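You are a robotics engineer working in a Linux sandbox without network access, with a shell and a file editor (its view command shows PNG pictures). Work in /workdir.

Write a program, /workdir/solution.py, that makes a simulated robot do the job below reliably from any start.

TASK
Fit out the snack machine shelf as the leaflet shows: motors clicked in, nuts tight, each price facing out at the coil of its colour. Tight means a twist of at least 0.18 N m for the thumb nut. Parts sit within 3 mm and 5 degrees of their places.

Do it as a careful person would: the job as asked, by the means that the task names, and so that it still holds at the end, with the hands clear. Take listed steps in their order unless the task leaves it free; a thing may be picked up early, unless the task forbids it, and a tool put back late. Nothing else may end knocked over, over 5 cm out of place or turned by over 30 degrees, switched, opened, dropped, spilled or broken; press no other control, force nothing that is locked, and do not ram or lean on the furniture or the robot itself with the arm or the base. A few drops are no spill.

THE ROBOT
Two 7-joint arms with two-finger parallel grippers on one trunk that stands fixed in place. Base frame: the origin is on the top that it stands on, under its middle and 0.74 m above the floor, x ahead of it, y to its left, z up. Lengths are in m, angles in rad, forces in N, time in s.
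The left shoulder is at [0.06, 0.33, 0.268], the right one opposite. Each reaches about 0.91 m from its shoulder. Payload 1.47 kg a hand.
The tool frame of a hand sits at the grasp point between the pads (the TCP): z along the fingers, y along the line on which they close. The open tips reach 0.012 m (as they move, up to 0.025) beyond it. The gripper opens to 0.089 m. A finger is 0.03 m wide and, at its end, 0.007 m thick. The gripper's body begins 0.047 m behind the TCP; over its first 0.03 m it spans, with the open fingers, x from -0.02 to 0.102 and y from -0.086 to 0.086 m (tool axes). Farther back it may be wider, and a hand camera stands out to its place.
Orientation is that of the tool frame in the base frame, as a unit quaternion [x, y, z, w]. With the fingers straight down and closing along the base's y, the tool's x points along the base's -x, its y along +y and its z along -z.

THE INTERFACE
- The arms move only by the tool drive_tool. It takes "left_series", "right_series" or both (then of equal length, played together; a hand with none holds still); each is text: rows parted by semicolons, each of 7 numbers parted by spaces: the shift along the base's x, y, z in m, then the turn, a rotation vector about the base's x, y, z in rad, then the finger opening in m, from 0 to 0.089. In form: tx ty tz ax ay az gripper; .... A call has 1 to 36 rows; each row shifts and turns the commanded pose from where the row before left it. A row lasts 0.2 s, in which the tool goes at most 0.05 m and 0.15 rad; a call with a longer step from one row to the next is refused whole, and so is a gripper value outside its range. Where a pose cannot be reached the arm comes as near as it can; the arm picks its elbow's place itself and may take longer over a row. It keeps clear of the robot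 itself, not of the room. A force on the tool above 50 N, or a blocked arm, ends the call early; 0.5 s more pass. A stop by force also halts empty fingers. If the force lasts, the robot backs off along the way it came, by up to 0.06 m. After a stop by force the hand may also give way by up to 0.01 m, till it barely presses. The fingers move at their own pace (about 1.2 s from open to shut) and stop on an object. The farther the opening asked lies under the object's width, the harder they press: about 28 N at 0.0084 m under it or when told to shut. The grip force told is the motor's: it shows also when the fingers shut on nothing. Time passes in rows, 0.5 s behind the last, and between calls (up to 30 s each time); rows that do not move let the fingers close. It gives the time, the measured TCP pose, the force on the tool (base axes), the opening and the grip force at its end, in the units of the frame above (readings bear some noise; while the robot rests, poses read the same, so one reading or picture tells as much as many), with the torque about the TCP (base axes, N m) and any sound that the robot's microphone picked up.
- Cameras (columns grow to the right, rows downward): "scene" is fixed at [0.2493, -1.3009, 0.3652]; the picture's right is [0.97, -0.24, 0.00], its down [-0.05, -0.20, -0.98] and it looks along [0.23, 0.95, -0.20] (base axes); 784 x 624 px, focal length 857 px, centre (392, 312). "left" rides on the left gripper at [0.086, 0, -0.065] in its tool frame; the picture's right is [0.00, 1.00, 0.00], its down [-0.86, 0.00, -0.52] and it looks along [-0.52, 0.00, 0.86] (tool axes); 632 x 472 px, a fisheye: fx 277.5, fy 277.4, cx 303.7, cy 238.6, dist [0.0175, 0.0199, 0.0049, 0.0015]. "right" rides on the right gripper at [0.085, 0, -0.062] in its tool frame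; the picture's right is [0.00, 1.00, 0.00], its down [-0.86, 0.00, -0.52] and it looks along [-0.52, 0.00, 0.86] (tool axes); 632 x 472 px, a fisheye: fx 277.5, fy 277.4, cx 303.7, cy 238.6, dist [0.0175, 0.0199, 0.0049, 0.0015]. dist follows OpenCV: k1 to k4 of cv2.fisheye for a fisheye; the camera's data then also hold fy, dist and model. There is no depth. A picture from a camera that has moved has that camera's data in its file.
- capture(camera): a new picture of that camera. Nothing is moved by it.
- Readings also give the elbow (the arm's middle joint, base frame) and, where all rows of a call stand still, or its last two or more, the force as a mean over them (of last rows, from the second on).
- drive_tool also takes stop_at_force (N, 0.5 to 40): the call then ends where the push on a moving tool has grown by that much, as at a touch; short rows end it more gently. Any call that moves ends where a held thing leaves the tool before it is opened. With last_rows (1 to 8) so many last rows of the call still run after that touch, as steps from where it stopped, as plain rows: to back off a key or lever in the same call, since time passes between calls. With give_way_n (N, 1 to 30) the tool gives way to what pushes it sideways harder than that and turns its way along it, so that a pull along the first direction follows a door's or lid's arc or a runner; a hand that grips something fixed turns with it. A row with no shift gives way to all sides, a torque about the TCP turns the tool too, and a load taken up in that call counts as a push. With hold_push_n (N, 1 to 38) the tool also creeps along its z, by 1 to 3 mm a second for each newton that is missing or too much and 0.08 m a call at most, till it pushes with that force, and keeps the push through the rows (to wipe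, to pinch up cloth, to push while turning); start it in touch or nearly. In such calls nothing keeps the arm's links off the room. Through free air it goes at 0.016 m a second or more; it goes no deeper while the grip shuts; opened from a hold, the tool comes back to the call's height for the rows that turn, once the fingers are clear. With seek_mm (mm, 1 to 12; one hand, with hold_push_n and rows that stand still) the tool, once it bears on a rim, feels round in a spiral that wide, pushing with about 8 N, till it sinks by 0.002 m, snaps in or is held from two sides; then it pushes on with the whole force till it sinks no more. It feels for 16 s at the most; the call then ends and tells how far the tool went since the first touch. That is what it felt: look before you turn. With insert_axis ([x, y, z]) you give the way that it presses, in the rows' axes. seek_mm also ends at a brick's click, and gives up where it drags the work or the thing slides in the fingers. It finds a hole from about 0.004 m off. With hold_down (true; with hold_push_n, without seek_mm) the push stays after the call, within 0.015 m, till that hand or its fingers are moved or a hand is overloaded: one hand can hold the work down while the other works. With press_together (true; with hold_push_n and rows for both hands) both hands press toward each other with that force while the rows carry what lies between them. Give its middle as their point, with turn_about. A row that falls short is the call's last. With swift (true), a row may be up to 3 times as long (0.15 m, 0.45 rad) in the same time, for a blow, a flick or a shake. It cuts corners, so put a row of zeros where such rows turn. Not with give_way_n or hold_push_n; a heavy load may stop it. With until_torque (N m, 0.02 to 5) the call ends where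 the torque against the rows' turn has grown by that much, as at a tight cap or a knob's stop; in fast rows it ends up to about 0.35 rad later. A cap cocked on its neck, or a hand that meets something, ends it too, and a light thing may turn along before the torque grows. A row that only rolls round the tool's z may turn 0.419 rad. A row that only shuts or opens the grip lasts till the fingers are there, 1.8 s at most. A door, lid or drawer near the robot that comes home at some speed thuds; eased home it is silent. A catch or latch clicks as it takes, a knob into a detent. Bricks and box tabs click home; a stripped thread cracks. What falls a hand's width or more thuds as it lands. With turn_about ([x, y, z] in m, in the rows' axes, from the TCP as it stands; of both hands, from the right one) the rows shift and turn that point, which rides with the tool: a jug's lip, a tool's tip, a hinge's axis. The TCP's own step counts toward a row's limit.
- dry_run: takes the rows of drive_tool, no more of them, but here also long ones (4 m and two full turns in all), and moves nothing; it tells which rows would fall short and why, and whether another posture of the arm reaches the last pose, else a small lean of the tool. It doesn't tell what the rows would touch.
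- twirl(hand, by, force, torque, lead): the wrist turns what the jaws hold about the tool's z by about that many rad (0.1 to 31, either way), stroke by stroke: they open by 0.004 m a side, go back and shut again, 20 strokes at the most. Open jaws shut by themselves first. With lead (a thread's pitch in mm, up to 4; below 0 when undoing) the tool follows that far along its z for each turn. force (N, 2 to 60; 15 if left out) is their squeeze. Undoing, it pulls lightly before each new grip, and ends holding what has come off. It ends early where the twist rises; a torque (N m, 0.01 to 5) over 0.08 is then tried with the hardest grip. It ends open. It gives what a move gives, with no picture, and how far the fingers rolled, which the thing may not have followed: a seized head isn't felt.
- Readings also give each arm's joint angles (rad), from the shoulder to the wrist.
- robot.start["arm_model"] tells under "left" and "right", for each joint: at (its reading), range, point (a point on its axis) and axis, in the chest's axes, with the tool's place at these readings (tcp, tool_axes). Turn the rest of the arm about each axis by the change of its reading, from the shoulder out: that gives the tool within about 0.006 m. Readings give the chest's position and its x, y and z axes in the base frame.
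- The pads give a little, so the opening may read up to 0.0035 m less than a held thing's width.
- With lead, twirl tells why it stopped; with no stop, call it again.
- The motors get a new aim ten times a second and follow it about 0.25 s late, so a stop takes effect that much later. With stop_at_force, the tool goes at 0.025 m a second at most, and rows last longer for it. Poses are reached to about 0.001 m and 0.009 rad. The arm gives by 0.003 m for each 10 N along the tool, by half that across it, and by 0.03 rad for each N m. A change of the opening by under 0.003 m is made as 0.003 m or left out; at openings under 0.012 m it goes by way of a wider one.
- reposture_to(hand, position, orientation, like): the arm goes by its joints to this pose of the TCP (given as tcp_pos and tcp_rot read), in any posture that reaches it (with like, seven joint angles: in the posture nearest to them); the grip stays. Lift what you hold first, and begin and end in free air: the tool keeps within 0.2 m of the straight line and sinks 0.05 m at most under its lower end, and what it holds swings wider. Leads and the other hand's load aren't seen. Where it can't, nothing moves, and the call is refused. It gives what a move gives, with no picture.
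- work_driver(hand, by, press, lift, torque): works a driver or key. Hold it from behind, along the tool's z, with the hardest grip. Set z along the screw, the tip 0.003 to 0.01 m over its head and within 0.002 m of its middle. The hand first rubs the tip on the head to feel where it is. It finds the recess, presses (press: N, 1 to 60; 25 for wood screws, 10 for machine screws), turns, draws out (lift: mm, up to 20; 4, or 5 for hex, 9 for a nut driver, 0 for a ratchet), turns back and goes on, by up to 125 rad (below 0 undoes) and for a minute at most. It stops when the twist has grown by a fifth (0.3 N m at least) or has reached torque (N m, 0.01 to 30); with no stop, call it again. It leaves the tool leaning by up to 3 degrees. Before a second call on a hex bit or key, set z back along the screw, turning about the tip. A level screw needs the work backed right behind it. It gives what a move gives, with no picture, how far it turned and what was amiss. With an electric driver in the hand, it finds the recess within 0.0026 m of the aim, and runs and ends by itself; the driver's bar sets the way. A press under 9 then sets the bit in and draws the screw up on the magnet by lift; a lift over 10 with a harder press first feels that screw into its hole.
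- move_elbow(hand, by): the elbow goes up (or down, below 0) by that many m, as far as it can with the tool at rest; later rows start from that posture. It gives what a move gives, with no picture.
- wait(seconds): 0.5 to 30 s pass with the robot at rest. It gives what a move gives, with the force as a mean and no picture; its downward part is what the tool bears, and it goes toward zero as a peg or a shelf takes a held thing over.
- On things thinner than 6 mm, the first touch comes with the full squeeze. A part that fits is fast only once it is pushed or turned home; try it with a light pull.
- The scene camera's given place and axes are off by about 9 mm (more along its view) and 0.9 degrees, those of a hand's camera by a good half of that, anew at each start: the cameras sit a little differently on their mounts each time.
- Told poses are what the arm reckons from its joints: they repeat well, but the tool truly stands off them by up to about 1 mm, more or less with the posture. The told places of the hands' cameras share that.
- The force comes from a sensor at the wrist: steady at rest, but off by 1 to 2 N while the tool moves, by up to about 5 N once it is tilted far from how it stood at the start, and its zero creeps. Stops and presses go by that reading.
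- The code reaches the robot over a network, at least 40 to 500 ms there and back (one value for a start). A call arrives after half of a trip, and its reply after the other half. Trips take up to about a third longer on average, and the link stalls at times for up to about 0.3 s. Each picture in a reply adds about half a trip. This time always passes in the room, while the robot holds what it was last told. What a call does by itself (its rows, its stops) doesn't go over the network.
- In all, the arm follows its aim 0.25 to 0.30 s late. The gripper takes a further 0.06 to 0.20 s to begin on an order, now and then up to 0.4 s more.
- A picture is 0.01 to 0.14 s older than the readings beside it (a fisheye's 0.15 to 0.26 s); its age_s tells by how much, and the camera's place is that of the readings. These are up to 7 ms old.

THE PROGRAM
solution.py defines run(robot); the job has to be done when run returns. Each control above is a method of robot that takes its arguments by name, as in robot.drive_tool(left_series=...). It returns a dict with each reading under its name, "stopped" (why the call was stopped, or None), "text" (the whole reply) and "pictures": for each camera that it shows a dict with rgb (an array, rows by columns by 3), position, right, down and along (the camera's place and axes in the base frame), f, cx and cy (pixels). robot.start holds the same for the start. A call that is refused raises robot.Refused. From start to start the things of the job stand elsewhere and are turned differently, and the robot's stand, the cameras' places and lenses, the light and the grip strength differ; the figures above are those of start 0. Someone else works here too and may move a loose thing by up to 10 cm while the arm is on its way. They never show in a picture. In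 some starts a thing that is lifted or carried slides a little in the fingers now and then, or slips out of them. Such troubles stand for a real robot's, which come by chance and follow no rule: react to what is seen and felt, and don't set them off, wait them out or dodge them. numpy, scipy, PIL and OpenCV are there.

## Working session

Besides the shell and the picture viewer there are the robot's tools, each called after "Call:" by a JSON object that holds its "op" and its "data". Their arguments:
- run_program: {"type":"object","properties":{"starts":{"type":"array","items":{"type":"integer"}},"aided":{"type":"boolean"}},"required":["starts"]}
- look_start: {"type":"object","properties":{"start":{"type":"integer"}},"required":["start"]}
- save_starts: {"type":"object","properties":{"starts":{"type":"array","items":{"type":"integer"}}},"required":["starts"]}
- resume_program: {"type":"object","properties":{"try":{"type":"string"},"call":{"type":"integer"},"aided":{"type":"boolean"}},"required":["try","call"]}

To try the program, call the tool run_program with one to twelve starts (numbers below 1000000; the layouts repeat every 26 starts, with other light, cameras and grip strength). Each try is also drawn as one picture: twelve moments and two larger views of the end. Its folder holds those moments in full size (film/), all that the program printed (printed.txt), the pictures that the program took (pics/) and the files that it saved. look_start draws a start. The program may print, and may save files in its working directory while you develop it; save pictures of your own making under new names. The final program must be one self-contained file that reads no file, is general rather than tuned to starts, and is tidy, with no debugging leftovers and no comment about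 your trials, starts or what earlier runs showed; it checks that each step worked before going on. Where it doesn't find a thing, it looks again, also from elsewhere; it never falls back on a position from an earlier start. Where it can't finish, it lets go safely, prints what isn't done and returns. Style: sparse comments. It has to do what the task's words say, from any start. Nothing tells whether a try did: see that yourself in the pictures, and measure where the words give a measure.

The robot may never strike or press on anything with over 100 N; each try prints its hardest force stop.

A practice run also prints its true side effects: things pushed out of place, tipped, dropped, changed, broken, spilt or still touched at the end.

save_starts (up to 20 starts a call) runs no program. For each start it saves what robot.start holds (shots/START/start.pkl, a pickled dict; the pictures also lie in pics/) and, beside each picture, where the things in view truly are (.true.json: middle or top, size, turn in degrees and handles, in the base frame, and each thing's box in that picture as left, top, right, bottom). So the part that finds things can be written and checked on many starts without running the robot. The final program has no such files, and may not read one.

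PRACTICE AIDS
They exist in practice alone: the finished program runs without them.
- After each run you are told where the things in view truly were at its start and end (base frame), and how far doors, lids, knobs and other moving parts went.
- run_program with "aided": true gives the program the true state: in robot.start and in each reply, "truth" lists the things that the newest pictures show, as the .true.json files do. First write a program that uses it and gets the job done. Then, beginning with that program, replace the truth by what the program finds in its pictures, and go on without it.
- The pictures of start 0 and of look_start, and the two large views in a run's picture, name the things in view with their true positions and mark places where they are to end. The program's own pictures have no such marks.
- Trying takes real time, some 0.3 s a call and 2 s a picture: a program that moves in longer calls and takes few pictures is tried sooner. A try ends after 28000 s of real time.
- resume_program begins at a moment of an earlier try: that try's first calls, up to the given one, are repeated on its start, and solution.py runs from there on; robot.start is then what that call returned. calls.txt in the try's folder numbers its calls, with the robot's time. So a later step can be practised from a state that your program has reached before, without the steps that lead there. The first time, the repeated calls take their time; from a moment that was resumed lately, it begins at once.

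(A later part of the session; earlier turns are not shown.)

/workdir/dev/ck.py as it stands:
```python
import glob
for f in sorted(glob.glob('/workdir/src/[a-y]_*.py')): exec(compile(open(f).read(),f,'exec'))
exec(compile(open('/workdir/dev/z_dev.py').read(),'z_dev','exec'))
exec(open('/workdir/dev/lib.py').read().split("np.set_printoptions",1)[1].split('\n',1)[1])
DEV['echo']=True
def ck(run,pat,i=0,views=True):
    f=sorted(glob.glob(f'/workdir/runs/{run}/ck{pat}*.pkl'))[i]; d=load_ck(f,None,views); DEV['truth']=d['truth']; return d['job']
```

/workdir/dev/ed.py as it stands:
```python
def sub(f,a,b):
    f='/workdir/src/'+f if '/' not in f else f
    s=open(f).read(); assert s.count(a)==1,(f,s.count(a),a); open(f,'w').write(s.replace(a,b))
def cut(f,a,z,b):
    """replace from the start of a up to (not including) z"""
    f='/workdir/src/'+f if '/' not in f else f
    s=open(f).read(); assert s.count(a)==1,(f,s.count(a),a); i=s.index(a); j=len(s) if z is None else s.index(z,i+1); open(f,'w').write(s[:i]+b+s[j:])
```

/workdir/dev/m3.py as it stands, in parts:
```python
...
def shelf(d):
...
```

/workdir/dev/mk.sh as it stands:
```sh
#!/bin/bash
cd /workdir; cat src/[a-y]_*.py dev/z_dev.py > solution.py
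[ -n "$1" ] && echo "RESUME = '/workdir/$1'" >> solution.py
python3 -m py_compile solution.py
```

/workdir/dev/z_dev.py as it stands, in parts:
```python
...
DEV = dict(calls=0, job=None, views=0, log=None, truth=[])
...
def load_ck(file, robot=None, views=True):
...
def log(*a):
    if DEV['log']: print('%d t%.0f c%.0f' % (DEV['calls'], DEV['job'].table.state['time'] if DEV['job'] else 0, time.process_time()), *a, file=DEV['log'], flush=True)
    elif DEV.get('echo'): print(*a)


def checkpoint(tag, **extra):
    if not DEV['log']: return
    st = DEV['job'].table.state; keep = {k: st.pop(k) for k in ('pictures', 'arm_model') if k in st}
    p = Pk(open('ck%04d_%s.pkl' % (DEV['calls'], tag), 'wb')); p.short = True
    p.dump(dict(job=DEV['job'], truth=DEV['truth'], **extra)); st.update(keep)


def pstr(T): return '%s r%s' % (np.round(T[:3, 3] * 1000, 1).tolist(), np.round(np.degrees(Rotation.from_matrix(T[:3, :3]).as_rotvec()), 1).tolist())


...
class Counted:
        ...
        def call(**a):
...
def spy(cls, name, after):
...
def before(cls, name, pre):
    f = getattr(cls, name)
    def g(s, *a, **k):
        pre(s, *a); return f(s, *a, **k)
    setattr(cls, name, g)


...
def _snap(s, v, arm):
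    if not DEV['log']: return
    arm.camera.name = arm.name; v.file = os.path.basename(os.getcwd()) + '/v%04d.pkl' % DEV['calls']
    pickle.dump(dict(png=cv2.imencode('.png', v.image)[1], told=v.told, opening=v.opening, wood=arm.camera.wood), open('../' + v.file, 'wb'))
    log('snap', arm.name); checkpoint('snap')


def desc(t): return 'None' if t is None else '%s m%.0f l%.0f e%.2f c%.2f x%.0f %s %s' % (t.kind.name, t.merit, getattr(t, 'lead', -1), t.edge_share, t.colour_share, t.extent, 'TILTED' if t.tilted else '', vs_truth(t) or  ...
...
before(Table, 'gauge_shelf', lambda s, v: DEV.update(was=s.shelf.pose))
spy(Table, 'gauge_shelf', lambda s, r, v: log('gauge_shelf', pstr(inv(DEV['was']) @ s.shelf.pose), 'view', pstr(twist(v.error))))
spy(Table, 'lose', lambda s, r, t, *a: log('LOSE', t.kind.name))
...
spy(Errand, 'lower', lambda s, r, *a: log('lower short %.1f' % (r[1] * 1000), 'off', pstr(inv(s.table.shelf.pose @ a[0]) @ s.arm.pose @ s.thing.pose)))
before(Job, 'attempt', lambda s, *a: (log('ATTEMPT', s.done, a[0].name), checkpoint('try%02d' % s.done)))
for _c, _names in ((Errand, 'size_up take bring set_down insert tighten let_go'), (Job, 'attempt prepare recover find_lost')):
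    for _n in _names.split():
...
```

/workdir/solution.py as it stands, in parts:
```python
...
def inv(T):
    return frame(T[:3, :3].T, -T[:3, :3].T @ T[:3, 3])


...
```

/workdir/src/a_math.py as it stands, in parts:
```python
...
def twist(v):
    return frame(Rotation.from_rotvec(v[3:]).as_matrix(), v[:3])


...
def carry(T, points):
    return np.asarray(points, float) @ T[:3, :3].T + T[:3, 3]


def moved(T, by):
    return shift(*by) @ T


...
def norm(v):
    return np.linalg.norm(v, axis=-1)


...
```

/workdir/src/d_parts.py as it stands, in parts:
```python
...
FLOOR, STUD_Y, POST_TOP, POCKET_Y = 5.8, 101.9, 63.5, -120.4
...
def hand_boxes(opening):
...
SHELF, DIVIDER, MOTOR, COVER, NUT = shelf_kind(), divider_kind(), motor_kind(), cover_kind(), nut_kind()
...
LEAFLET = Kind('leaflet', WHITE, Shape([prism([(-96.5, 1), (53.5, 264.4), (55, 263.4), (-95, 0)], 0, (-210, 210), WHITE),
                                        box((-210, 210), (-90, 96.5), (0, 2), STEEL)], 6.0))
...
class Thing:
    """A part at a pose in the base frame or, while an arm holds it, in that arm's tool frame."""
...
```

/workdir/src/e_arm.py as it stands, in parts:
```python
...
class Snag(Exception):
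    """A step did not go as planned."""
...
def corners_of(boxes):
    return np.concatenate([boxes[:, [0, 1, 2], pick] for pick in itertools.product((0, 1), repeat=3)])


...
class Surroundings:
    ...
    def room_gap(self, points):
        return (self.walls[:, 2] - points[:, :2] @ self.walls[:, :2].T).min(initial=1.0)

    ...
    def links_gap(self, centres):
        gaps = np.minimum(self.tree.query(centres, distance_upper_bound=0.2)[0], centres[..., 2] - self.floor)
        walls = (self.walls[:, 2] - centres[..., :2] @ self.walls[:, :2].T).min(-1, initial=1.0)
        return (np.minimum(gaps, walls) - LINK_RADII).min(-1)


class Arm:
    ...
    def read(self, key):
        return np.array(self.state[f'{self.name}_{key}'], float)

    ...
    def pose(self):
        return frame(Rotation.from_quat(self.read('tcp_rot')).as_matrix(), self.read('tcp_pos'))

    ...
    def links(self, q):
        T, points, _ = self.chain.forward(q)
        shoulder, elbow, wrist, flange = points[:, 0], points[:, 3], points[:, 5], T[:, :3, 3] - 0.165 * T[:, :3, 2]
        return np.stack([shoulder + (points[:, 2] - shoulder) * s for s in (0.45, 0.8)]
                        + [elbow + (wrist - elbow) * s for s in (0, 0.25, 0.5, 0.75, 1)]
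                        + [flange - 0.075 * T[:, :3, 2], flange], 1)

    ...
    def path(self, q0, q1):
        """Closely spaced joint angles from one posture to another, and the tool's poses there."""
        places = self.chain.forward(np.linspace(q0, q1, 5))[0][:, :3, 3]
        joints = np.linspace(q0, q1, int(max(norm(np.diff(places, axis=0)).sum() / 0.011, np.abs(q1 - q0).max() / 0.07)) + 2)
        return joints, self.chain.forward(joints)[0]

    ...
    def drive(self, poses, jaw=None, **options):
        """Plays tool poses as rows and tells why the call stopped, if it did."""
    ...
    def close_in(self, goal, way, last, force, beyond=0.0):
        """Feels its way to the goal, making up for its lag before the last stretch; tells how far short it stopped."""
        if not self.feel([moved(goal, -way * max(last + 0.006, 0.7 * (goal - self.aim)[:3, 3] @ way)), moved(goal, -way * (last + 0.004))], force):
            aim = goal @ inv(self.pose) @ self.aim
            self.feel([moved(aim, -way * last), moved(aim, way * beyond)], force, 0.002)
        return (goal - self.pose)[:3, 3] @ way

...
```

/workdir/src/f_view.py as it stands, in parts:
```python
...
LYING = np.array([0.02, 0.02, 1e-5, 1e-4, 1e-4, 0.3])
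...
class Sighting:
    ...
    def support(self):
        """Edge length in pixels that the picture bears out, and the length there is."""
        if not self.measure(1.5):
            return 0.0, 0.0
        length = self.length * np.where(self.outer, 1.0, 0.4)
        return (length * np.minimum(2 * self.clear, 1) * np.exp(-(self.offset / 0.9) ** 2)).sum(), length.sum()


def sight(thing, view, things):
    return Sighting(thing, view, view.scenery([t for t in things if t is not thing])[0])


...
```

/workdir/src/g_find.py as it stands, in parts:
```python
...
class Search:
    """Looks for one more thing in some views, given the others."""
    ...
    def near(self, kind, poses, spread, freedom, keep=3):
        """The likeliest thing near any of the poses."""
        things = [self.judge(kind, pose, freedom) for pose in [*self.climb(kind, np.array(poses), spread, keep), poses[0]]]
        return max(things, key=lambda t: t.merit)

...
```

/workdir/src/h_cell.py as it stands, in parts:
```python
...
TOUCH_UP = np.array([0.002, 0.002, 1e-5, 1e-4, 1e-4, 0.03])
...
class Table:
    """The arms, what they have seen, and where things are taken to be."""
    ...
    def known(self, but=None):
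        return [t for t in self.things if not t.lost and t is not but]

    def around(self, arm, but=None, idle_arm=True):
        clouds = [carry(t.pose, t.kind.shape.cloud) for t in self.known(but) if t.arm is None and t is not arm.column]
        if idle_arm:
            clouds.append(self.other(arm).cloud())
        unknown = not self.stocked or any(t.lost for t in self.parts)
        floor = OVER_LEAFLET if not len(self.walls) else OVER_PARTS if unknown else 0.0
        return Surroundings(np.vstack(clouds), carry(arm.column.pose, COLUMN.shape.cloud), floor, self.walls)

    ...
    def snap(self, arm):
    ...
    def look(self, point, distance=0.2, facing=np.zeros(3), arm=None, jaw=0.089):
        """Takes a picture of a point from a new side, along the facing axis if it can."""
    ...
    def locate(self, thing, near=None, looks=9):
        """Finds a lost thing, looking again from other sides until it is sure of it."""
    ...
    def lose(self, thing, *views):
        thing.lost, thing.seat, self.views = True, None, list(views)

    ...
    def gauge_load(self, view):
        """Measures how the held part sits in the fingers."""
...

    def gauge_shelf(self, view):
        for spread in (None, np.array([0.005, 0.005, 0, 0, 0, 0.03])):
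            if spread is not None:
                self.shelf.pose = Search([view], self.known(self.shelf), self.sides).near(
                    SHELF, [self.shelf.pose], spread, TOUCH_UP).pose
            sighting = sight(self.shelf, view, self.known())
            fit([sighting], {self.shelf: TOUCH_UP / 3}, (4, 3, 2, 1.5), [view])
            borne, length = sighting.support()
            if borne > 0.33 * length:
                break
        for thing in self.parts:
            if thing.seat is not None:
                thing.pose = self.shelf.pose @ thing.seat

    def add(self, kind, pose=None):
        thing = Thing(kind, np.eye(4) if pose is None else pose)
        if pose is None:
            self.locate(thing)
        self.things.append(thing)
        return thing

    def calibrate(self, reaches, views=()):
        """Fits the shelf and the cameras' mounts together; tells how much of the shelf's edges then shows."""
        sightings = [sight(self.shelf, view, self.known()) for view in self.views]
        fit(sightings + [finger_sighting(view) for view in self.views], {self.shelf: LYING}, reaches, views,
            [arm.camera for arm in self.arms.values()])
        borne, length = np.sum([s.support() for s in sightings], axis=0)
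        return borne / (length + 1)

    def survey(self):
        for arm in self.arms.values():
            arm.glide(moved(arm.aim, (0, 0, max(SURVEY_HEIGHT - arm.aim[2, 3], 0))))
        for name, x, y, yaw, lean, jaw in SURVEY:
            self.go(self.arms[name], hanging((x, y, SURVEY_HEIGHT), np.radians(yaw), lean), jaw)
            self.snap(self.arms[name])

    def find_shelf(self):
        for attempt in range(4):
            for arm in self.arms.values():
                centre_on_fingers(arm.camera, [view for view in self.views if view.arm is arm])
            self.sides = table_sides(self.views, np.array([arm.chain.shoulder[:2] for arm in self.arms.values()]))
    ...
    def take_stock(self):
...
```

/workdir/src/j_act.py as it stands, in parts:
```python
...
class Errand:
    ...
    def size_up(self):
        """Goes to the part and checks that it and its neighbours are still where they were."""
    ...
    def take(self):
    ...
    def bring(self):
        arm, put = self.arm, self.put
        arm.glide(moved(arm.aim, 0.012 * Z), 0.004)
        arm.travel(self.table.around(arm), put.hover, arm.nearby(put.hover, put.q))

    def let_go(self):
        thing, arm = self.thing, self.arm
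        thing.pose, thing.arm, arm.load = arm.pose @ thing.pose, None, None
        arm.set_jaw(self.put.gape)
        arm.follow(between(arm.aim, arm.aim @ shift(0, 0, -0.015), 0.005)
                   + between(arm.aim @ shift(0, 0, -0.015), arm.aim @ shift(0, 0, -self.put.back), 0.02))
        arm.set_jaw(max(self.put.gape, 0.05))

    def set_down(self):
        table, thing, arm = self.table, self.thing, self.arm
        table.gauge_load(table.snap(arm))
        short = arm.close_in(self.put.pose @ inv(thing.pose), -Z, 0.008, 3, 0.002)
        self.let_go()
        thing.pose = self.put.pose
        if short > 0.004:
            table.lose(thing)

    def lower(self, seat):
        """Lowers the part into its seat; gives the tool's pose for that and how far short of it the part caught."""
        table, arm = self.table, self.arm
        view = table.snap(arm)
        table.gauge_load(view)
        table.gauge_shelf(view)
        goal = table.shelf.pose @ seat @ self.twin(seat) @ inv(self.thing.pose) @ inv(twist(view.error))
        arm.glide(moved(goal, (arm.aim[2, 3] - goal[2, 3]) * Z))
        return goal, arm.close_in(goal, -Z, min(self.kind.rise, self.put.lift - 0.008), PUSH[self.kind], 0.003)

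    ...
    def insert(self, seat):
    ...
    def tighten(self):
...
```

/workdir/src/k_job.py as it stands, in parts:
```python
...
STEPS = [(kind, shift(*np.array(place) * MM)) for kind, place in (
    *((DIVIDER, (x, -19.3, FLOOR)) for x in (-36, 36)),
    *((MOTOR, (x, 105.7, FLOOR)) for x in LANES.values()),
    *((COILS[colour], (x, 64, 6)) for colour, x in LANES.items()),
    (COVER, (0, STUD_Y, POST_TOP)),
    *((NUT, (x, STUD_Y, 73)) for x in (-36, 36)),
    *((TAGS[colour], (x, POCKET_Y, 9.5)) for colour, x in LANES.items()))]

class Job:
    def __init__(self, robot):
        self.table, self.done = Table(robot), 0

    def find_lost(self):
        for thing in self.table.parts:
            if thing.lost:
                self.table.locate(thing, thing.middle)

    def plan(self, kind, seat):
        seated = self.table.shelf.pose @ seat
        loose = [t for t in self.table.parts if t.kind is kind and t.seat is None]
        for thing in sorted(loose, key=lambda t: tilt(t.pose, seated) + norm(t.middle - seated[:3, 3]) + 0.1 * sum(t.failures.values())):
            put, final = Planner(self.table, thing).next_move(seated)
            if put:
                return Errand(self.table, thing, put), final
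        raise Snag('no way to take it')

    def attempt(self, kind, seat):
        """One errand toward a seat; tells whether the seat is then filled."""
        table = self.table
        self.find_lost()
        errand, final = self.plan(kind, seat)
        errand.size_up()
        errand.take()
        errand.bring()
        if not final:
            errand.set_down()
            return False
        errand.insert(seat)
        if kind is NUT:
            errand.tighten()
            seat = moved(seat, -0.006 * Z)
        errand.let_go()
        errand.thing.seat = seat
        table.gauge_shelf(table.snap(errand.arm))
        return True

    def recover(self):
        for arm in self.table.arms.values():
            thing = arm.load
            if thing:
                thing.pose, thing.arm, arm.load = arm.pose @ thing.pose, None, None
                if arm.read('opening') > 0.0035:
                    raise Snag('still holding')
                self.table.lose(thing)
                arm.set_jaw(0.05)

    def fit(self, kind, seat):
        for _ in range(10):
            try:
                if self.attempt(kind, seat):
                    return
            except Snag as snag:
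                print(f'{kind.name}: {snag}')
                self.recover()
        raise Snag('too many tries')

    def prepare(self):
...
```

```bash
cd /workdir; cat > /tmp/e.py <<'EOF'
exec(open('/workdir/dev/ed.py').read())
cut('src/k_job.py','class Job:','    def plan(', '''class Job:
    def __init__(self, robot):
        self.table, self.errand = Table(robot), None

    def pending(self):
        return [(kind, seat) for kind, seat in STEPS if not any(t.seat is seat for t in self.table.parts)]

    def find_lost(self):
        if self.table.shelf.lost:
            self.table.follow_shelf()
        for thing in self.table.parts:
            if thing.lost:
                self.table.locate(thing, thing.middle)

''')
s=open('src/k_job.py').read()
s=s[:s.index('    def attempt(')]+'''    def attempt(self, kind, seat):
        """One errand toward a seat."""
        self.recover()
        self.find_lost()
        self.errand, final = self.plan(kind, seat)
        self.errand.size_up()
        self.errand.take()
        self.errand.bring()
        if final:
            self.errand.fit(seat)
        else:
            self.errand.set_down(self.errand.put.pose)

    def recover(self):
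        if self.errand and self.errand.arm.load:
            self.errand.give_up()

    def prepare(self):
        self.table.survey()
        self.table.find_shelf()
        self.table.take_stock()

    def work(self):
        tries = {}
        while self.pending():
            kind, seat = self.pending()[0]
            tries[id(seat)] = tries.get(id(seat), 0) + 1
            if tries[id(seat)] > 10:
                raise Snag(f'the {kind.name} cannot be fitted')
            try:
                self.attempt(kind, seat)
            except Snag as snag:
                print(f'{kind.name}: {snag}')


def run(robot):
    job = Job(robot)
    try:
        job.prepare()
        job.work()
    except Snag as snag:
        print(f'Stopped: {snag}. Not done: ' + ', '.join(kind.name for kind, _ in job.pending()))
'''
s=s.replace('(x, STUD_Y, 73)','(x, STUD_Y, 67)')
open('src/k_job.py','w').write(s)
cut('src/j_act.py','    def set_down(self):','    def lower(','''    def set_down(self, pose):
        table, thing, arm = self.table, self.thing, self.arm
        table.gauge_load(table.snap(arm))
        short = arm.close_in(pose @ inv(thing.pose), -Z, 0.008, 3, 0.002)
        self.let_go(pose)
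        if short > 0.004:
            table.lose(thing)

    def give_up(self):
        """Takes the part back to where it came from, unless it has fallen."""
        table, thing, arm, pick = self.table, self.thing, self.arm, self.pick
        arm.call('wait', seconds=1.0)
        if arm.read('opening') < max(0.5 * pick.grasp.width, pick.grasp.width - 0.005):
            thing.pose, thing.arm, arm.load = arm.pose @ thing.pose, None, None
            table.lose(thing)
            arm.drive([moved(arm.aim, 0.01 * Z)] + [moved(arm.aim, 0.03 * Z)], pick.gape)
            return
        self.put, pick.lift = pick, self.kind.rise + 0.01
        self.bring()
        self.set_down(pick.pose)

    def fit(self, seat):
        table, thing = self.table, self.thing
        self.insert(moved(seat, 0.006 * Z) if self.kind is NUT else seat)
        if self.kind is NUT:
            self.tighten()
        thing.seat = seat
        self.let_go(table.shelf.pose @ seat)
        view = table.snap(self.arm)
        table.gauge_shelf(view)
        table.inspect(thing, view)

''')
sub('src/j_act.py','''    def let_go(self):
        thing, arm = self.thing, self.arm
        thing.pose, thing.arm, arm.load = arm.pose @ thing.pose, None, None''','''    def let_go(self, pose):
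        thing, arm = self.thing, self.arm
        thing.pose, thing.arm, arm.load = pose, None, None''')
cut('src/h_cell.py','    def gauge_shelf(','    def add(','''    def gauge_shelf(self, view):
        """Touches up the pose of the shelf, and with it those of the parts in it."""
        for slack in (0, 0.005, 0.03):
            if slack:
                others = [t for t in self.known(self.shelf) if t.seat is None]
                self.shelf.pose = Search([view], others, self.sides).near(
                    SHELF, [self.shelf.pose] * 60, np.array([slack, slack, 0, 0, 0, 5 * slack]), TOUCH_UP).pose
                self.seat_parts()
            sighting = sight(self.shelf, view, self.known())
            fit([sighting], {self.shelf: TOUCH_UP / 3}, (4, 3, 2, 1.5), [view])
            self.seat_parts()
            borne, length = sighting.support()
            self.share = borne / (length + 1)
            if borne > 0.33 * length:
                return
        self.lose(self.shelf, view)
        raise Snag('the shelf has moved')

    def follow_shelf(self):
        seated = [t for t in self.parts if t.seat is not None]
        for attempt in range(4):
            self.look(self.shelf.pose[:3, 3], 0.28)
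            found = Search(self.views, [t for t in self.known() if t not in seated], self.sides).near(
                SHELF, [self.shelf.pose] * 200, np.array([0.05, 0.05, 0, 0, 0, 0.2]), LYING)
            if attempt and found.edge_share > 0.3:
                self.shelf.pose, self.shelf.lost = found.pose, False
                return self.gauge_shelf(self.views[-1])
        raise Snag('cannot find the shelf')

    def seat_parts(self):
        for thing in self.parts:
            if thing.seat is not None:
                thing.pose = self.shelf.pose @ thing.seat

    def inspect(self, thing, view):
        """Measures how far a fitted part is off its seat."""
        spread = np.array([0.002, 0.002, 0.002, 0.03, 0.03, 0.03])
        return Search([view], self.known(thing), self.sides).near(thing.kind, [thing.pose], spread, spread / 3)

''')
sub('dev/z_dev.py',"before(Job, 'attempt', lambda s, *a: (log('ATTEMPT', s.done, a[0].name), checkpoint('try%02d' % s.done)))",
"""Job.done = property(lambda s: 14 - len(s.pending()))
before(Job, 'attempt', lambda s, *a: (log('ATTEMPT', s.done, a[0].name), checkpoint('try%02d' % s.done)))
spy(Table, 'inspect', lambda s, r, t, v: log('inspect', desc(r), 'off', np.round((r.middle - t.middle) @ s.shelf.pose[:3, :3] * 1000, 1), pstr(inv(t.pose) @ r.pose).split(' r')[1]))""")
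sub('dev/z_dev.py',"log('gauge_shelf', pstr(inv(DEV['was']) @ s.shelf.pose), 'view', pstr(twist(v.error)))","log('gauge_shelf %.2f' % s.share, pstr(inv(DEV['was']) @ s.shelf.pose), 'view', np.round(v.error[:3] * 1000, 1))")
sub('dev/z_dev.py',"'size_up take bring set_down insert tighten let_go'","'size_up take bring set_down insert tighten let_go give_up fit'")
EOF
python3 /tmp/e.py; dev/mk.sh; cat dev/ed.py
```

```text
def sub(f,a,b):
    f='/workdir/src/'+f if '/' not in f else f
    s=open(f).read(); assert s.count(a)==1,(f,s.count(a),a); open(f,'w').write(s.replace(a,b))
def cut(f,a,z,b):
    """replace from the start of a up to (not including) z"""
    f='/workdir/src/'+f if '/' not in f else f
    s=open(f).read(); assert s.count(a)==1,(f,s.count(a),a); i=s.index(a); j=len(s) if z is None else s.index(z,i+1); open(f,'w').write(s[:i]+b+s[j:])
```

Call:
{"op": "run_program", "data": {"starts": [20,0,2,3,5,6], "aided": true}}

```text
start 20: the program ran to its end; ended at 715 s after 331 calls; force stops 0; side effects: vend motor0 is still touched; picture: runs/017_start20/film.png
truly, at the start (base frame, m): snack machine shelf middle [0.37, -0.1, 0.039], turned -90.0 degrees; lane divider middle [0.375, 0.38, 0.036], turned -96.0 degrees; lane divider middle [0.37, 0.337, 0.036], turned -96.0 degrees; red snack coil middle [0.535, 0.263, 0.028], turned 175.0 degrees; red price tag middle [0.365, -0.385, 0.021], turned -89.0 degrees; yellow snack coil middle [0.313, 0.259, 0.028], turned -86.0 degrees; yellow price tag middle [0.255, -0.387, 0.021], turned -89.0 degrees; green snack coil middle [0.304, 0.069, 0.028], turned -96.0 degrees; green price tag middle [0.31, -0.386, 0.021], turned -89.0 degrees; motor cover middle [0.477, -0.449, 0.011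], turned -81.0 degrees; coil motor middle [0.171, -0.149, 0.02], turned 164.0 degrees; coil motor middle [0.258, -0.293, 0.029], turned -83.0 degrees; coil motor middle [0.516, -0.264, 0.02], turned -113.0 degrees; thumb nut middle [0.326, -0.54, 0.008], turned 70.0 degrees; thumb nut middle [0.382, -0.484, 0.008], turned 155.0 degrees; leaflet middle [0.674, -0.1, 0.133], turned -90.0 degrees
truly, at the end (base frame, m): snack machine shelf middle [0.37, -0.1, 0.039], turned -90.0 degrees; lane divider middle [0.352, -0.136, 0.034], turned -90.0 degrees; lane divider middle [0.345, -0.054, 0.041], turned -90.0 degrees; red snack coil middle [0.535, 0.263, 0.028], turned 175.0 degrees; red price tag middle [0.365, -0.385, 0.021], turned -89.0 degrees; yellow snack coil middle [0.313, 0.259, 0.028], turned -86.0 degrees; yellow price tag middle [0.255, -0.387, 0.021], turned -89.0 degrees; green snack coil middle [0.304, 0.069, 0.028], turned -96.0 degrees; green price tag middle [0.31, -0.386, 0.021], turned -89.0 degrees; motor cover middle [0.477, -0.449, 0.011], turned -81.0 degrees; coil motor middle [0.157, -0.171, 0.119], turned -177.0 degrees; coil motor middle [0.469, -0.028, 0.035], turned -90.0 degrees; coil motor middle [0.606, -0.41, 0.02], turned -111.0 degrees; thumb nut middle [0.326, -0.54, 0.008], turned 70.0 degrees; thumb nut middle [0.382, -0.484, 0.008], turned 155.0 degrees; price tag holder middle [0.31, -0.386, 0.008], turned -89.0 degrees
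divider: it does not go in
motor: the grasp missed
motor: stopped in row 2 (left hand): the held thing left the tool; the commanded pose is now the measured one
motor: the arm fell short
motor: the arm fell short
motor: the arm fell short
motor: the arm fell short
motor: the arm fell short
motor: the arm fell short
motor: the arm fell short
motor: the arm fell short
Stopped: the motor cannot be fitted. Not done: motor, motor, red coil, yellow coil, green coil, cover, thumb nut, thumb nut, red price tag, yellow price tag, green price tag

start 0: the program ran to its end; ended at 54 s after 36 calls; force stops 1, the hardest at 72 N; side effects: none; picture: runs/017_start0/film.png
truly, at the start (base frame, m): snack machine shelf middle [0.407, -0.161, 0.039], turned -46.0 degrees; lane divider middle [0.158, 0.264, 0.036], turned -58.0 degrees; lane divider middle [0.181, 0.227, 0.036], turned -58.0 degrees; red snack coil middle [0.222, 0.017, 0.028], turned -45.0 degrees; red price tag middle [0.481, -0.397, 0.021], turned -47.0 degrees; yellow snack coil middle [0.158, 0.072, 0.028], turned -42.0 degrees; yellow price tag middle [0.401, -0.472, 0.021], turned -47.0 degrees; green snack coil middle [0.3, -0.023, 0.028], turned -46.0 degrees; green price tag middle [0.441, -0.435, 0.021], turned -47.0 degrees; motor cover middle [0.818, -0.274, 0.011], turned 171.0 degrees; coil motor middle [0.302, -0.483, 0.02], turned 77.0 degrees; coil motor middle [0.495, -0.295, 0.029], turned -35.0 degrees; coil motor middle [0.59, -0.254, 0.02], turned 28.0 degrees; thumb nut middle [0.594, -0.448, 0.008], turned -162.0 degrees; thumb nut middle [0.622, -0.387, 0.008], turned -25.0 degrees; leaflet middle [0.524, 0.09, 0.133], turned -48.0 degrees
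truly, at the end (base frame, m): snack machine shelf middle [0.407, -0.161, 0.039], turned -46.0 degrees; lane divider middle [0.158, 0.264, 0.036], turned -58.0 degrees; lane divider middle [0.181, 0.227, 0.036], turned -58.0 degrees; red snack coil middle [0.222, 0.017, 0.028], turned -45.0 degrees; red price tag middle [0.481, -0.397, 0.021], turned -47.0 degrees; yellow snack coil middle [0.158, 0.072, 0.028], turned -42.0 degrees; yellow price tag middle [0.401, -0.472, 0.021], turned -47.0 degrees; green snack coil middle [0.3, -0.023, 0.028], turned -46.0 degrees; green price tag middle [0.441, -0.435, 0.021], turned -47.0 degrees; motor cover middle [0.818, -0.274, 0.011], turned 171.0 degrees; coil motor middle [0.302, -0.483, 0.02], turned 77.0 degrees; coil motor middle [0.495, -0.295, 0.029], turned -35.0 degrees; coil motor middle [0.59, -0.254, 0.02], turned 28.0 degrees; thumb nut middle [0.594, -0.448, 0.008], turned -162.0 degrees; thumb nut middle [0.622, -0.387, 0.008], turned -25.0 degrees; leaflet middle [0.524, 0.09, 0.133], turned -48.0 degrees
Stopped: stopped (left hand): the force on the tool passed its limit at 72 N (the readings are from after the stop); the commanded pose is now the measured one. Not done: divider, divider, motor, motor, motor, red coil, yellow coil, green coil, cover, thumb nut, thumb nut, red price tag, yellow price tag, green price tag

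start 2: the program ran to its end; ended at 388 s after 189 calls; force stops 0; side effects: none; picture: runs/017_start2/film.png
truly, at the start (base frame, m): snack machine shelf middle [0.388, -0.215, 0.039], turned -96.0 degrees; lane divider middle [0.491, 0.297, 0.036], turned -104.0 degrees; lane divider middle [0.48, 0.254, 0.036], turned -104.0 degrees; red snack coil middle [0.402, 0.06, 0.028], turned -88.0 degrees; red price tag middle [0.385, -0.521, 0.021], turned -113.0 degrees; yellow snack coil middle [0.455, 0.153, 0.028], turned -81.0 degrees; yellow price tag middle [0.283, -0.479, 0.021], turned -113.0 degrees; green snack coil middle [0.329, -0.03, 0.028], turned -94.0 degrees; green price tag middle [0.334, -0.5, 0.021], turned -113.0 degrees; motor cover middle [0.492, -0.574, 0.011], turned 110.0 degrees; coil motor middle [0.181, -0.442, 0.02], turned 167.0 degrees; coil motor middle [0.302, -0.4, 0.029], turned -76.0 degrees; coil motor middle [0.534, -0.401, 0.02], turned -68.0 degrees; thumb nut middle [0.277, -0.653, 0.008], turned -128.0 degrees; thumb nut middle [0.322, -0.597, 0.008], turned 56.0 degrees; leaflet middle [0.654, -0.137, 0.133], turned -94.0 degrees
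truly, at the end (base frame, m): snack machine shelf middle [0.388, -0.215, 0.039], turned -96.0 degrees; lane divider middle [0.373, -0.177, 0.034], turned -96.0 degrees; lane divider middle [0.481, 0.253, 0.036], turned -104.0 degrees; red snack coil middle [0.402, 0.06, 0.028], turned -88.0 degrees; red price tag middle [0.385, -0.521, 0.021], turned -113.0 degrees; yellow snack coil middle [0.455, 0.153, 0.028], turned -81.0 degrees; yellow price tag middle [0.283, -0.479, 0.021], turned -113.0 degrees; green snack coil middle [0.329, -0.03, 0.028], turned -94.0 degrees; green price tag middle [0.334, -0.5, 0.021], turned -113.0 degrees; motor cover middle [0.492, -0.574, 0.011], turned 110.0 degrees; coil motor middle [0.181, -0.442, 0.02], turned 167.0 degrees; coil motor middle [0.302, -0.4, 0.029], turned -76.0 degrees; coil motor middle [0.534, -0.401, 0.02], turned -68.0 degrees; thumb nut middle [0.277, -0.653, 0.008], turned -128.0 degrees; thumb nut middle [0.322, -0.597, 0.008], turned 56.0 degrees; leaflet middle [0.654, -0.137, 0.133], turned -94.0 degrees
divider: it does not go in
divider: it does not go in
divider: no way to take it
divider: no way to take it
divider: no way to take it
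divider: no way to take it
divider: no way to take it
divider: no way to take it
divider: no way to take it
divider: no way to take it
divider: no way to take it
Stopped: the divider cannot be fitted. Not done: divider, motor, motor, motor, red coil, yellow coil, green coil, cover, thumb nut, thumb nut, red price tag, yellow price tag, green price tag

start 3: the program ran to its end; ended at 1364 s after 516 calls; force stops 0; side effects: none; picture: runs/017_start3/film.png
truly, at the start (base frame, m): snack machine shelf middle [0.425, -0.127, 0.039], turned -42.0 degrees; lane divider middle [0.072, 0.184, 0.036], turned -64.0 degrees; lane divider middle [0.091, 0.144, 0.036], turned -64.0 degrees; red snack coil middle [0.215, 0.008, 0.028], turned -45.0 degrees; red price tag middle [0.693, -0.347, 0.021], turned -60.0 degrees; yellow snack coil middle [0.155, 0.064, 0.028], turned -44.0 degrees; yellow price tag middle [0.598, -0.402, 0.021], turned -60.0 degrees; green snack coil middle [0.282, -0.043, 0.028], turned -45.0 degrees; green price tag middle [0.645, -0.375, 0.021], turned -60.0 degrees; motor cover middle [0.829, -0.237, 0.011], turned -106.0 degrees; coil motor middle [0.269, -0.432, 0.02], turned 159.0 degrees; coil motor middle [0.284, -0.332, 0.02], turned 141.0 degrees; coil motor middle [0.594, -0.226, 0.02], turned -42.0 degrees; thumb nut middle [0.403, -0.455, 0.008], turned -97.0 degrees; thumb nut middle [0.571, -0.532, 0.008], turned 94.0 degrees; leaflet middle [0.593, 0.051, 0.133], turned -45.0 degrees
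truly, at the end (base frame, m): snack machine shelf middle [0.425, -0.127, 0.039], turned -42.0 degrees; lane divider middle [0.438, -0.165, 0.034], turned -42.0 degrees; lane divider middle [0.386, -0.116, 0.034], turned -42.0 degrees; red snack coil middle [0.36, -0.088, 0.034], turned -44.0 degrees; red price tag middle [0.291, -0.167, 0.026], turned -42.0 degrees; yellow snack coil middle [0.422, -0.131, 0.034], turned -42.0 degrees; yellow price tag middle [0.345, -0.215, 0.026], turned -42.0 degrees; green snack coil middle [0.475, -0.18, 0.034], turned -42.0 degrees; green price tag middle [0.397, -0.264, 0.026], turned -42.0 degrees; motor cover middle [0.493, -0.051, 0.074], turned -42.0 degrees; coil motor middle [0.545, -0.103, 0.035], turned -42.0 degrees; coil motor middle [0.492, -0.054, 0.035], turned -42.0 degrees; coil motor middle [0.438, -0.006, 0.035], turned -42.0 degrees; thumb nut middle [0.467, -0.027, 0.075], turned 36.0 degrees; thumb nut middle [0.521, -0.076, 0.075], turned 162.0 degrees; price tag holder middle [0.646, -0.374, 0.008], turned -60.0 degrees
divider: the arm fell short
divider: the arm fell short
divider: stopped in row 4 (left hand): the arm was blocked (arm near the other arm); the commanded pose is now the measured one
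divider: the arm fell short
motor: no clear way
motor: no clear way
red coil: the arm fell short

start 5: the program ran to its end; ended at 1070 s after 454 calls; force stops 0; side effects: none; picture: runs/017_start5/film.png
truly, at the start (base frame, m): snack machine shelf middle [0.419, -0.147, 0.039], turned -41.0 degrees; lane divider middle [0.116, 0.197, 0.036], turned -45.0 degrees; lane divider middle [0.147, 0.166, 0.036], turned -45.0 degrees; red snack coil middle [0.222, 0.017, 0.028], turned -45.0 degrees; red price tag middle [0.487, -0.413, 0.021], turned -52.0 degrees; yellow snack coil middle [0.201, 0.102, 0.028], turned -44.0 degrees; yellow price tag middle [0.401, -0.481, 0.021], turned -52.0 degrees; green snack coil middle [0.297, -0.021, 0.028], turned -39.0 degrees; green price tag middle [0.444, -0.447, 0.021], turned -52.0 degrees; motor cover middle [0.719, -0.266, 0.011], turned 39.0 degrees; coil motor middle [0.36, -0.383, 0.02], turned -44.0 degrees; coil motor middle [0.502, -0.319, 0.02], turned -150.0 degrees; coil motor middle [0.597, -0.251, 0.029], turned -33.0 degrees; thumb nut middle [0.56, -0.378, 0.008], turned -107.0 degrees; thumb nut middle [0.766, -0.35, 0.008], turned -120.0 degrees; leaflet middle [0.627, 0.02, 0.133], turned -49.0 degrees
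truly, at the end (base frame, m): snack machine shelf middle [0.419, -0.147, 0.039], turned -41.0 degrees; lane divider middle [0.434, -0.186, 0.034], turned -41.0 degrees; lane divider middle [0.379, -0.139, 0.034], turned -41.0 degrees; red snack coil middle [0.361, -0.105, 0.034], turned -41.0 degrees; red price tag middle [0.286, -0.19, 0.026], turned -41.0 degrees; yellow snack coil middle [0.417, -0.152, 0.034], turned -40.0 degrees; yellow price tag middle [0.341, -0.238, 0.026], turned -41.0 degrees; green snack coil middle [0.47, -0.198, 0.034], turned -41.0 degrees; green price tag middle [0.395, -0.284, 0.026], turned -41.0 degrees; motor cover middle [0.487, -0.07, 0.074], turned 139.0 degrees; coil motor middle [0.484, -0.073, 0.035], turned -41.0 degrees; coil motor middle [0.538, -0.12, 0.035], turned -41.0 degrees; coil motor middle [0.429, -0.026, 0.035], turned -41.0 degrees; thumb nut middle [0.459, -0.047, 0.075], turned -40.0 degrees; thumb nut middle [0.513, -0.094, 0.075], turned -44.0 degrees; price tag holder middle [0.442, -0.446, 0.008], turned -53.0 degrees
motor: the grasp missed
yellow price tag: something has moved

start 6: the program ran to its end; ended at 1467 s after 594 calls; force stops 0; side effects: vend nut1 is still touched; picture: runs/017_start6/film.png
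truly, at the start (base frame, m): snack machine shelf middle [0.431, -0.143, 0.039], turned 139.0 degrees; lane divider middle [0.109, 0.214, 0.036], turned -49.0 degrees; lane divider middle [0.137, 0.181, 0.036], turned -49.0 degrees; red snack coil middle [0.222, 0.017, 0.028], turned -45.0 degrees; red price tag middle [0.654, -0.383, 0.021], turned -60.0 degrees; yellow snack coil middle [0.165, 0.08, 0.028], turned -49.0 degrees; yellow price tag middle [0.559, -0.438, 0.021], turned -60.0 degrees; green snack coil middle [0.313, -0.015, 0.028], turned -51.0 degrees; green price tag middle [0.607, -0.41, 0.021], turned -60.0 degrees; motor cover middle [0.702, -0.238, 0.011], turned -41.0 degrees; coil motor middle [0.354, -0.349, 0.02], turned 99.0 degrees; coil motor middle [0.478, -0.368, 0.02], turned 138.0 degrees; coil motor middle [0.608, -0.262, 0.02], turned -167.0 degrees; thumb nut middle [0.457, -0.449, 0.008], turned -94.0 degrees; thumb nut middle [0.779, -0.4, 0.008], turned 130.0 degrees; leaflet middle [0.618, 0.052, 0.133], turned -45.0 degrees
truly, at the end (base frame, m): snack machine shelf middle [0.417, -0.151, 0.041], turned 140.0 degrees; lane divider middle [0.402, -0.113, 0.036], turned 140.0 degrees; lane divider middle [0.457, -0.16, 0.036], turned 140.0 degrees; red snack coil middle [0.48, -0.191, 0.035], turned 139.0 degrees; red price tag middle [0.654, -0.383, 0.021], turned -60.0 degrees; yellow snack coil middle [0.424, -0.145, 0.036], turned 139.0 degrees; yellow price tag middle [0.559, -0.438, 0.021], turned -60.0 degrees; green snack coil middle [0.366, -0.096, 0.036], turned 141.0 degrees; green price tag middle [0.607, -0.41, 0.021], turned -60.0 degrees; motor cover middle [0.35, -0.229, 0.079], turned -40.0 degrees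; coil motor middle [0.408, -0.273, 0.039], turned 139.0 degrees; coil motor middle [0.353, -0.227, 0.039], turned 140.0 degrees; coil motor middle [0.298, -0.18, 0.039], turned 140.0 degrees; thumb nut middle [0.379, -0.252, 0.079], turned -71.0 degrees; thumb nut middle [0.324, -0.205, 0.08], turned -59.0 degrees; divider rack middle [0.124, 0.197, 0.011], turned -50.0 degrees
divider: no clear way
divider: no clear way
divider: no clear way
cover: the grasp missed
thumb nut: the nut does not get tight
thumb nut: the arm fell short
thumb nut: the arm fell short
thumb nut: the arm fell short
thumb nut: the arm fell short
thumb nut: stopped in row 4 (left hand): the held thing left the tool; the commanded pose is now the measured one
thumb nut: cannot find the thumb nut
thumb nut: cannot find the thumb nut
thumb nut: the arm fell short
Stopped: the thumb nut cannot be fitted. Not done: thumb nut, red price tag, yellow price tag, green price tag
```

```bash
cd /workdir; tail -14 runs/017_start0/log.txt | cut -c1-200; echo; sed -n '/ATTEMPT 0/,$p' runs/017_start2/log.txt | grep -v snap | cut -c1-190 | sed -n '1,200p' | grep -v "  \. " | head -50
```

```text
25 t33 c2 snap right
26 t33 c2   . repos r 1r  [529.7, -239.7, 319.7] F [-0.1, 0.2, -0.3] op 60.1   
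27 t35 c2   . drive r 2r  [529.7, -239.9, 319.7] F [0.1, 0.2, -0.5] op 30.0   
29 t38 c2 snap right
30 t38 c2   . repos r 1r  [369.5, -120.3, 319.6] F [0.2, 0.1, -0.3] op 30.0   
31 t40 c2   . drive r 2r  [369.7, -120.4, 319.6] F [0.2, 0.2, -0.2] op 88.4   
33 t43 c2 snap right
33 t43 c7 calibrate 0.69 ERR [0.0, -0.0, -1.0] yaw-0 tilt 0/0 [[-1.9, -5.2, -0.8, 4.0, 1.1, 6.9], [0.4, 3.4, -12.3, 1.7, 0.0, 3.3]]
33 t43 c8 search leaflet m5489 l5489 e0.49 c0.50 x6052  ERR [6.0, -4.0, -1.0] yaw0 tilt 0/0
34 t43 c9   . repos r 1r  [285.7, -200.0, 330.2] F [-0.2, 0.1, -0.5] op 88.4   
35 t52 c9   . drive r 2r  [285.8, -199.9, 329.8] F [0.0, 0.1, -0.1] op 88.4   
36 t52 c9   . repos l 1r  [532.8, 136.4, 333.7] F [-1.8, -0.9, -0.4] op 88.4  stopped (left hand): the force on the tool passed its limit at 72 N (the readings are from after the stop); th 
36 t54 c9 SNAG in prepare stopped (left hand): the force on the tool passed its limit at 72 N (the readings are from after the stop); the commanded pose is now the measured one
36 t54 c9 END done 0 MB 177

59 t98 c42 ATTEMPT 0 divider
59 t98 c43 PLAN divider final pick left g0 c0.1 gape24 back85 put left g0 c1.8 gape24 back85 lift38
63 t133 c43 refit True divider [-0.0, 0.0, 0.0] [0.1 0.6 0. ] ERR [1.0, 0.0, -0.0] yaw-0 tilt 0/0
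71 t151 c44 gauge_load [0.0, 0.0, 0.0] r[0.0, -0.0, 0.0]
71 t151 c44 gauge_shelf 0.77 [-0.1, -0.0, 0.0] r[0.0, -0.0, -0.0] view [0.  0.  0.1]
74 t158 c44 lower short 4.1 off [0.6, 0.8, 4.2] r[0.3, 0.0, 0.0]
77 t160 c44 gauge_load [0.0, 0.0, 0.0] r[0.0, -0.0, 0.0]
77 t160 c44 gauge_shelf 0.77 [0.1, -0.2, 0.0] r[0.0, -0.0, 0.0] view [ 0.  -0.   0.1]
80 t168 c44 lower short 4.1 off [0.4, 0.4, 4.2] r[0.3, 0.0, 0.0]
85 t180 c44 gauge_load [0.0, 0.0, 0.0] r[0.0, -0.0, 0.0]
85 t180 c44 gauge_shelf 0.75 [-0.3, 0.0, 0.0] r[0.0, -0.0, 0.1] view [-0.   0.   0.3]
88 t187 c44 lower short 3.8 off [0.3, 0.4, 4.1] r[0.7, 0.2, 0.0]
93 t199 c44 gauge_load [0.0, 0.0, 0.0] r[0.0, -0.0, 0.0]
93 t199 c44 gauge_shelf 0.77 [-0.0, -0.1, 0.0] r[0.0, -0.0, 0.0] view [ 0.  -0.   0.3]
96 t206 c44 lower short 3.6 off [0.2, 0.4, 3.9] r[0.2, 0.4, 0.0]
99 t217 c44 SNAG in insert it does not go in
99 t217 c44 ATTEMPT 0 divider
104 t226 c44 gauge_load [0.0, -0.0, 0.0] r[-0.0, -0.0, -0.0]
109 t235 c45 PLAN divider final pick left g0 c0.1 gape24 back85 put left g0 c2.0 gape24 back85 lift38
112 t239 c45 refit True divider [-0.0, 0.0, 0.1] [0.2 0.6 0. ] ERR [1.0, -0.0, -0.0] yaw-0 tilt 0/0
120 t258 c45 gauge_load [0.0, 0.0, 0.0] r[0.0, -0.0, 0.0]
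120 t258 c45 gauge_shelf 0.77 [-0.0, -0.3, 0.0] r[0.0, -0.0, 0.0] view [0.  0.  0.3]
123 t265 c45 lower short -0.2 off [0.1, 1.1, 0.1] r[-0.0, 0.0, 0.1]
128 t271 c46 gauge_shelf 0.77 [-0.1, -0.0, 0.0] r[0.0, -0.0, -0.0] view [0.  0.  0.1]
128 t271 c46 inspect divider m122 l-1 e0.91 c-0.58 x308  ERR [0.0, 0.0, -0.0] yaw0 tilt 0/0 off [0.2 0.1 0.1] [-0.0, 0.1, 0.0]
128 t271 c46 ATTEMPT 1 divider
128 t271 c47 PLAN divider final pick left g20 c1.1 gape24 back85 put left g20 c3.0 gape24 back85 lift38
132 t279 c47 refit True divider [0.0, -0.0, -0.0] [-0.1 -0.3 -0. ] ERR [-0.0, 1.0, -0.0] yaw-0 tilt 0/0
140 t298 c47 gauge_load [-0.0, 0.0, -0.0] r[0.0, 0.0, 0.0]
140 t298 c47 gauge_shelf 0.77 [-0.0, 0.0, 0.0] r[0.0, -0.0, -0.0] view [-0.   0.   0.1]
143 t302 c47 lower short 29.0 off [0.4, -0.7, 29.2] r[-0.1, 0.2, 0.2]
146 t304 c47 gauge_load [-0.0, 0.0, -0.0] r[0.0, 0.0, 0.0]
146 t304 c47 gauge_shelf 0.78 [0.1, 0.1, 0.0] r[0.0, -0.0, -0.0] view [-0.  -0.   0.1]
149 t309 c47 lower short 30.1 off [0.1, 0.2, 30.2] r[0.1, 0.4, 0.2]
154 t320 c48 gauge_load [-0.0, 0.0, -0.0] r[0.0, 0.0, 0.0]
154 t320 c48 gauge_shelf 0.72 [-0.0, -0.2, 0.0] r[0.0, -0.0, 0.0] view [0.  0.  0.1]
157 t324 c48 lower short 27.5 off [1.0, -1.0, 27.4] r[0.4, 0.1, -0.4]
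162 t333 c48 gauge_load [-0.0, 0.0, -0.0] r[0.0, 0.0, 0.0]
162 t333 c48 gauge_shelf 0.74 [0.0, -0.0, -0.0] r[0.0, -0.0, -0.0] view [-0. -0. -0.]
165 t339 c48 lower short 10.4 off [0.2, -1.5, 10.5] r[-0.3, 0.2, 0.1]
168 t346 c48 SNAG in insert it does not go in
168 t346 c48 ATTEMPT 1 divider
173 t355 c48 gauge_load [-0.0, 0.0, 0.0] r[0.0, -0.0, 0.0]
178 t364 c48 LOSE divider
181 t368 c53 search divider m211 l11 e0.82 c0.15 x343  ERR [0.0, 1.0, -0.0] yaw-0 tilt 0/0
185 t378 c58 search divider m214 l6 e0.67 c0.29 x324  ERR [181.0, -207.0, -34.0] yaw-66 tilt 90/0
189 t388 c63 search divider m641 l4 e0.57 c0.37 x746  ERR [181.0, -207.0, -34.0] yaw-154 tilt 90/0
189 t388 c63 SNAG in plan no way to take it
189 t388 c63 ATTEMPT 1 divider
189 t388 c64 SNAG in plan no way to take it
```

View /workdir/runs/017_start0/film.png

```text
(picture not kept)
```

```bash
cd /workdir; tail -4 runs/017_start0/calls.txt | cut -c1-400; cat > /tmp/t.py <<'EOF'
exec(open('/workdir/dev/ck.py').read())
j=ck('017_start0','0033',views=False); e=ck('017_start0','0036',views=False); tb=e.table
a0=j.table.arms['left']; a=tb.arms['left']
print('sides',tb.sides,'walls',tb.walls)
print('q0',a0.joints,pstr(a0.pose),'\nq1',a.joints,pstr(a.pose))
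ar=tb.around(a); print('room gap at stop',ar.room_gap(carry(a.pose,corners_of(hand_boxes(.089)))), ar.links_gap(a.links(a.joints)))
lf=[t for t in tb.things if t.kind is LEAFLET][0]; print(pstr(lf.pose))
EOF
OMP_NUM_THREADS=1 python3 /tmp/t.py
```

```text
33 42.6 s capture
34 51.5 s reposture_to
35 52.5 s drive_tool
36 54.4 s reposture_to
sides [[ 0.71  0.71  0.59]
 [-0.71  0.71  0.3 ]
 [-0.71 -0.71  0.26]
 [ 0.71 -0.71  1.09]] walls []
q0 [ 0.58 -0.56 -0.02  2.26 -0.03  1.59 -0.13] [300.2, 189.6, 320.0] r[-166.1, 60.0, 12.7] 
q1 [ 0.28  0.28 -0.    1.37  0.22  1.68  0.78] [532.8, 136.4, 333.7] r[167.6, 42.6, -24.1]
room gap at stop 1.0 [0.06]Traceback (most recent call last):
  File "/tmp/t.py", line 7, in <module>
    lf=[t for t in tb.things if t.kind is LEAFLET][0]; print(pstr(lf.pose))
       ~~~~~~~~~~~~~~~~~~~~~~~~~~~~~~~~~~~~~~~~~~~^^^
IndexError: list index out of range
```

```bash
cd /workdir; cat > dev/held.py <<'EOF'
exec(open('/workdir/dev/ck.py').read())
for run in sys.argv[1:]:
    last=None
    for f in sorted(glob.glob(f'/workdir/runs/{run}/ck*_snap.pkl')):
        d=load_ck(f,None,False); DEV['truth']=d['truth']
        for a in d['job'].table.arms.values():
            if a.load:
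                t=Thing(a.load.kind,a.pose@a.load.pose); want={'red coil': 'red snack', 'yellow coil': 'yellow snack', 'green coil': 'green snack', 'motor': 'coil motor'}.get(t.kind.name,t.kind.name)
                c=min([u for u in d['truth'] if want in u['name'] and 'rack' not in u['name']],key=lambda u:norm(t.middle-u['centre']))
                e=(c['centre']-t.middle)@a.pose[:3,:3]*1000; s='%s %s true-model(tool) %s tilt %.0f/%.0f'%(os.path.basename(f)[2:6],t.kind.name,e.round(),np.degrees(np.arccos(min(t.pose[2,2],1))),c['tilt'])
                if norm(e)>2 or abs(np.degrees(np.arccos(min(t.pose[2,2],1)))-c['tilt'])>1.6: print(run,s)
EOF
OMP_NUM_THREADS=1 python3 dev/held.py 017_start20 017_start2 017_start3 017_start5 017_start6
```

```text
017_start20 0086 divider true-model(tool) [0. 0. 3.] tilt 0/0
017_start20 0092 divider true-model(tool) [ 0. -0.  3.] tilt 0/0
017_start20 0100 divider true-model(tool) [-4.  1. -8.] tilt 2/8
017_start20 0121 divider true-model(tool) [1. 0. 9.] tilt 0/0
017_start20 0127 divider true-model(tool) [-12.  -0.   2.] tilt 0/8
017_start20 0134 divider true-model(tool) [-11.  -0.   4.] tilt 4/8
017_start20 0142 divider true-model(tool) [-3.  1. -6.] tilt 4/9
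017_start20 0153 divider true-model(tool) [-3. -0. -6.] tilt 3/14
017_start2 0071 divider true-model(tool) [-1.  0.  4.] tilt 0/0
017_start2 0077 divider true-model(tool) [-1.  1.  4.] tilt 0/1
017_start2 0085 divider true-model(tool) [-1.  0.  4.] tilt 2/1
017_start2 0093 divider true-model(tool) [-1.  0.  3.] tilt 1/1
017_start2 0104 divider true-model(tool) [-0.  1.  3.] tilt 0/0
017_start2 0140 divider true-model(tool) [1. 0. 4.] tilt 0/4
017_start2 0146 divider true-model(tool) [ 0. -0.  5.] tilt 0/4
017_start2 0154 divider true-model(tool) [1. 0. 4.] tilt 5/0
017_start2 0162 divider true-model(tool) [0. 0. 5.] tilt 5/0
017_start2 0173 divider true-model(tool) [1. 1. 6.] tilt 0/5
017_start3 0077 divider true-model(tool) [0. 0. 4.] tilt 0/0
017_start3 0083 divider true-model(tool) [-2. -1.  3.] tilt 0/15
017_start3 0090 divider true-model(tool) [-3. -1.  2.] tilt 3/8
017_start3 0103 divider true-model(tool) [ 1. -1.  1.] tilt 16/5
017_start3 0347 yellow coil true-model(tool) [ 2. -0.  0.] tilt 0/2
017_start3 0388 cover true-model(tool) [-2. -0.  8.] tilt 0/3
017_start3 0394 cover true-model(tool) [-3. -0.  4.] tilt 0/0
017_start3 0402 cover true-model(tool) [-3. -1.  4.] tilt 1/0
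017_start5 0419 yellow price tag true-model(tool) [ 2. -0.  0.] tilt 0/0
017_start5 0425 yellow price tag true-model(tool) [ 2. -1.  0.] tilt 0/0
017_start6 0339 green coil true-model(tool) [-0. -2. -1.] tilt 0/5
017_start6 0372 cover true-model(tool) [-6. -0.  0.] tilt 0/0
017_start6 0378 cover true-model(tool) [-6. -1.  0.] tilt 0/0
```

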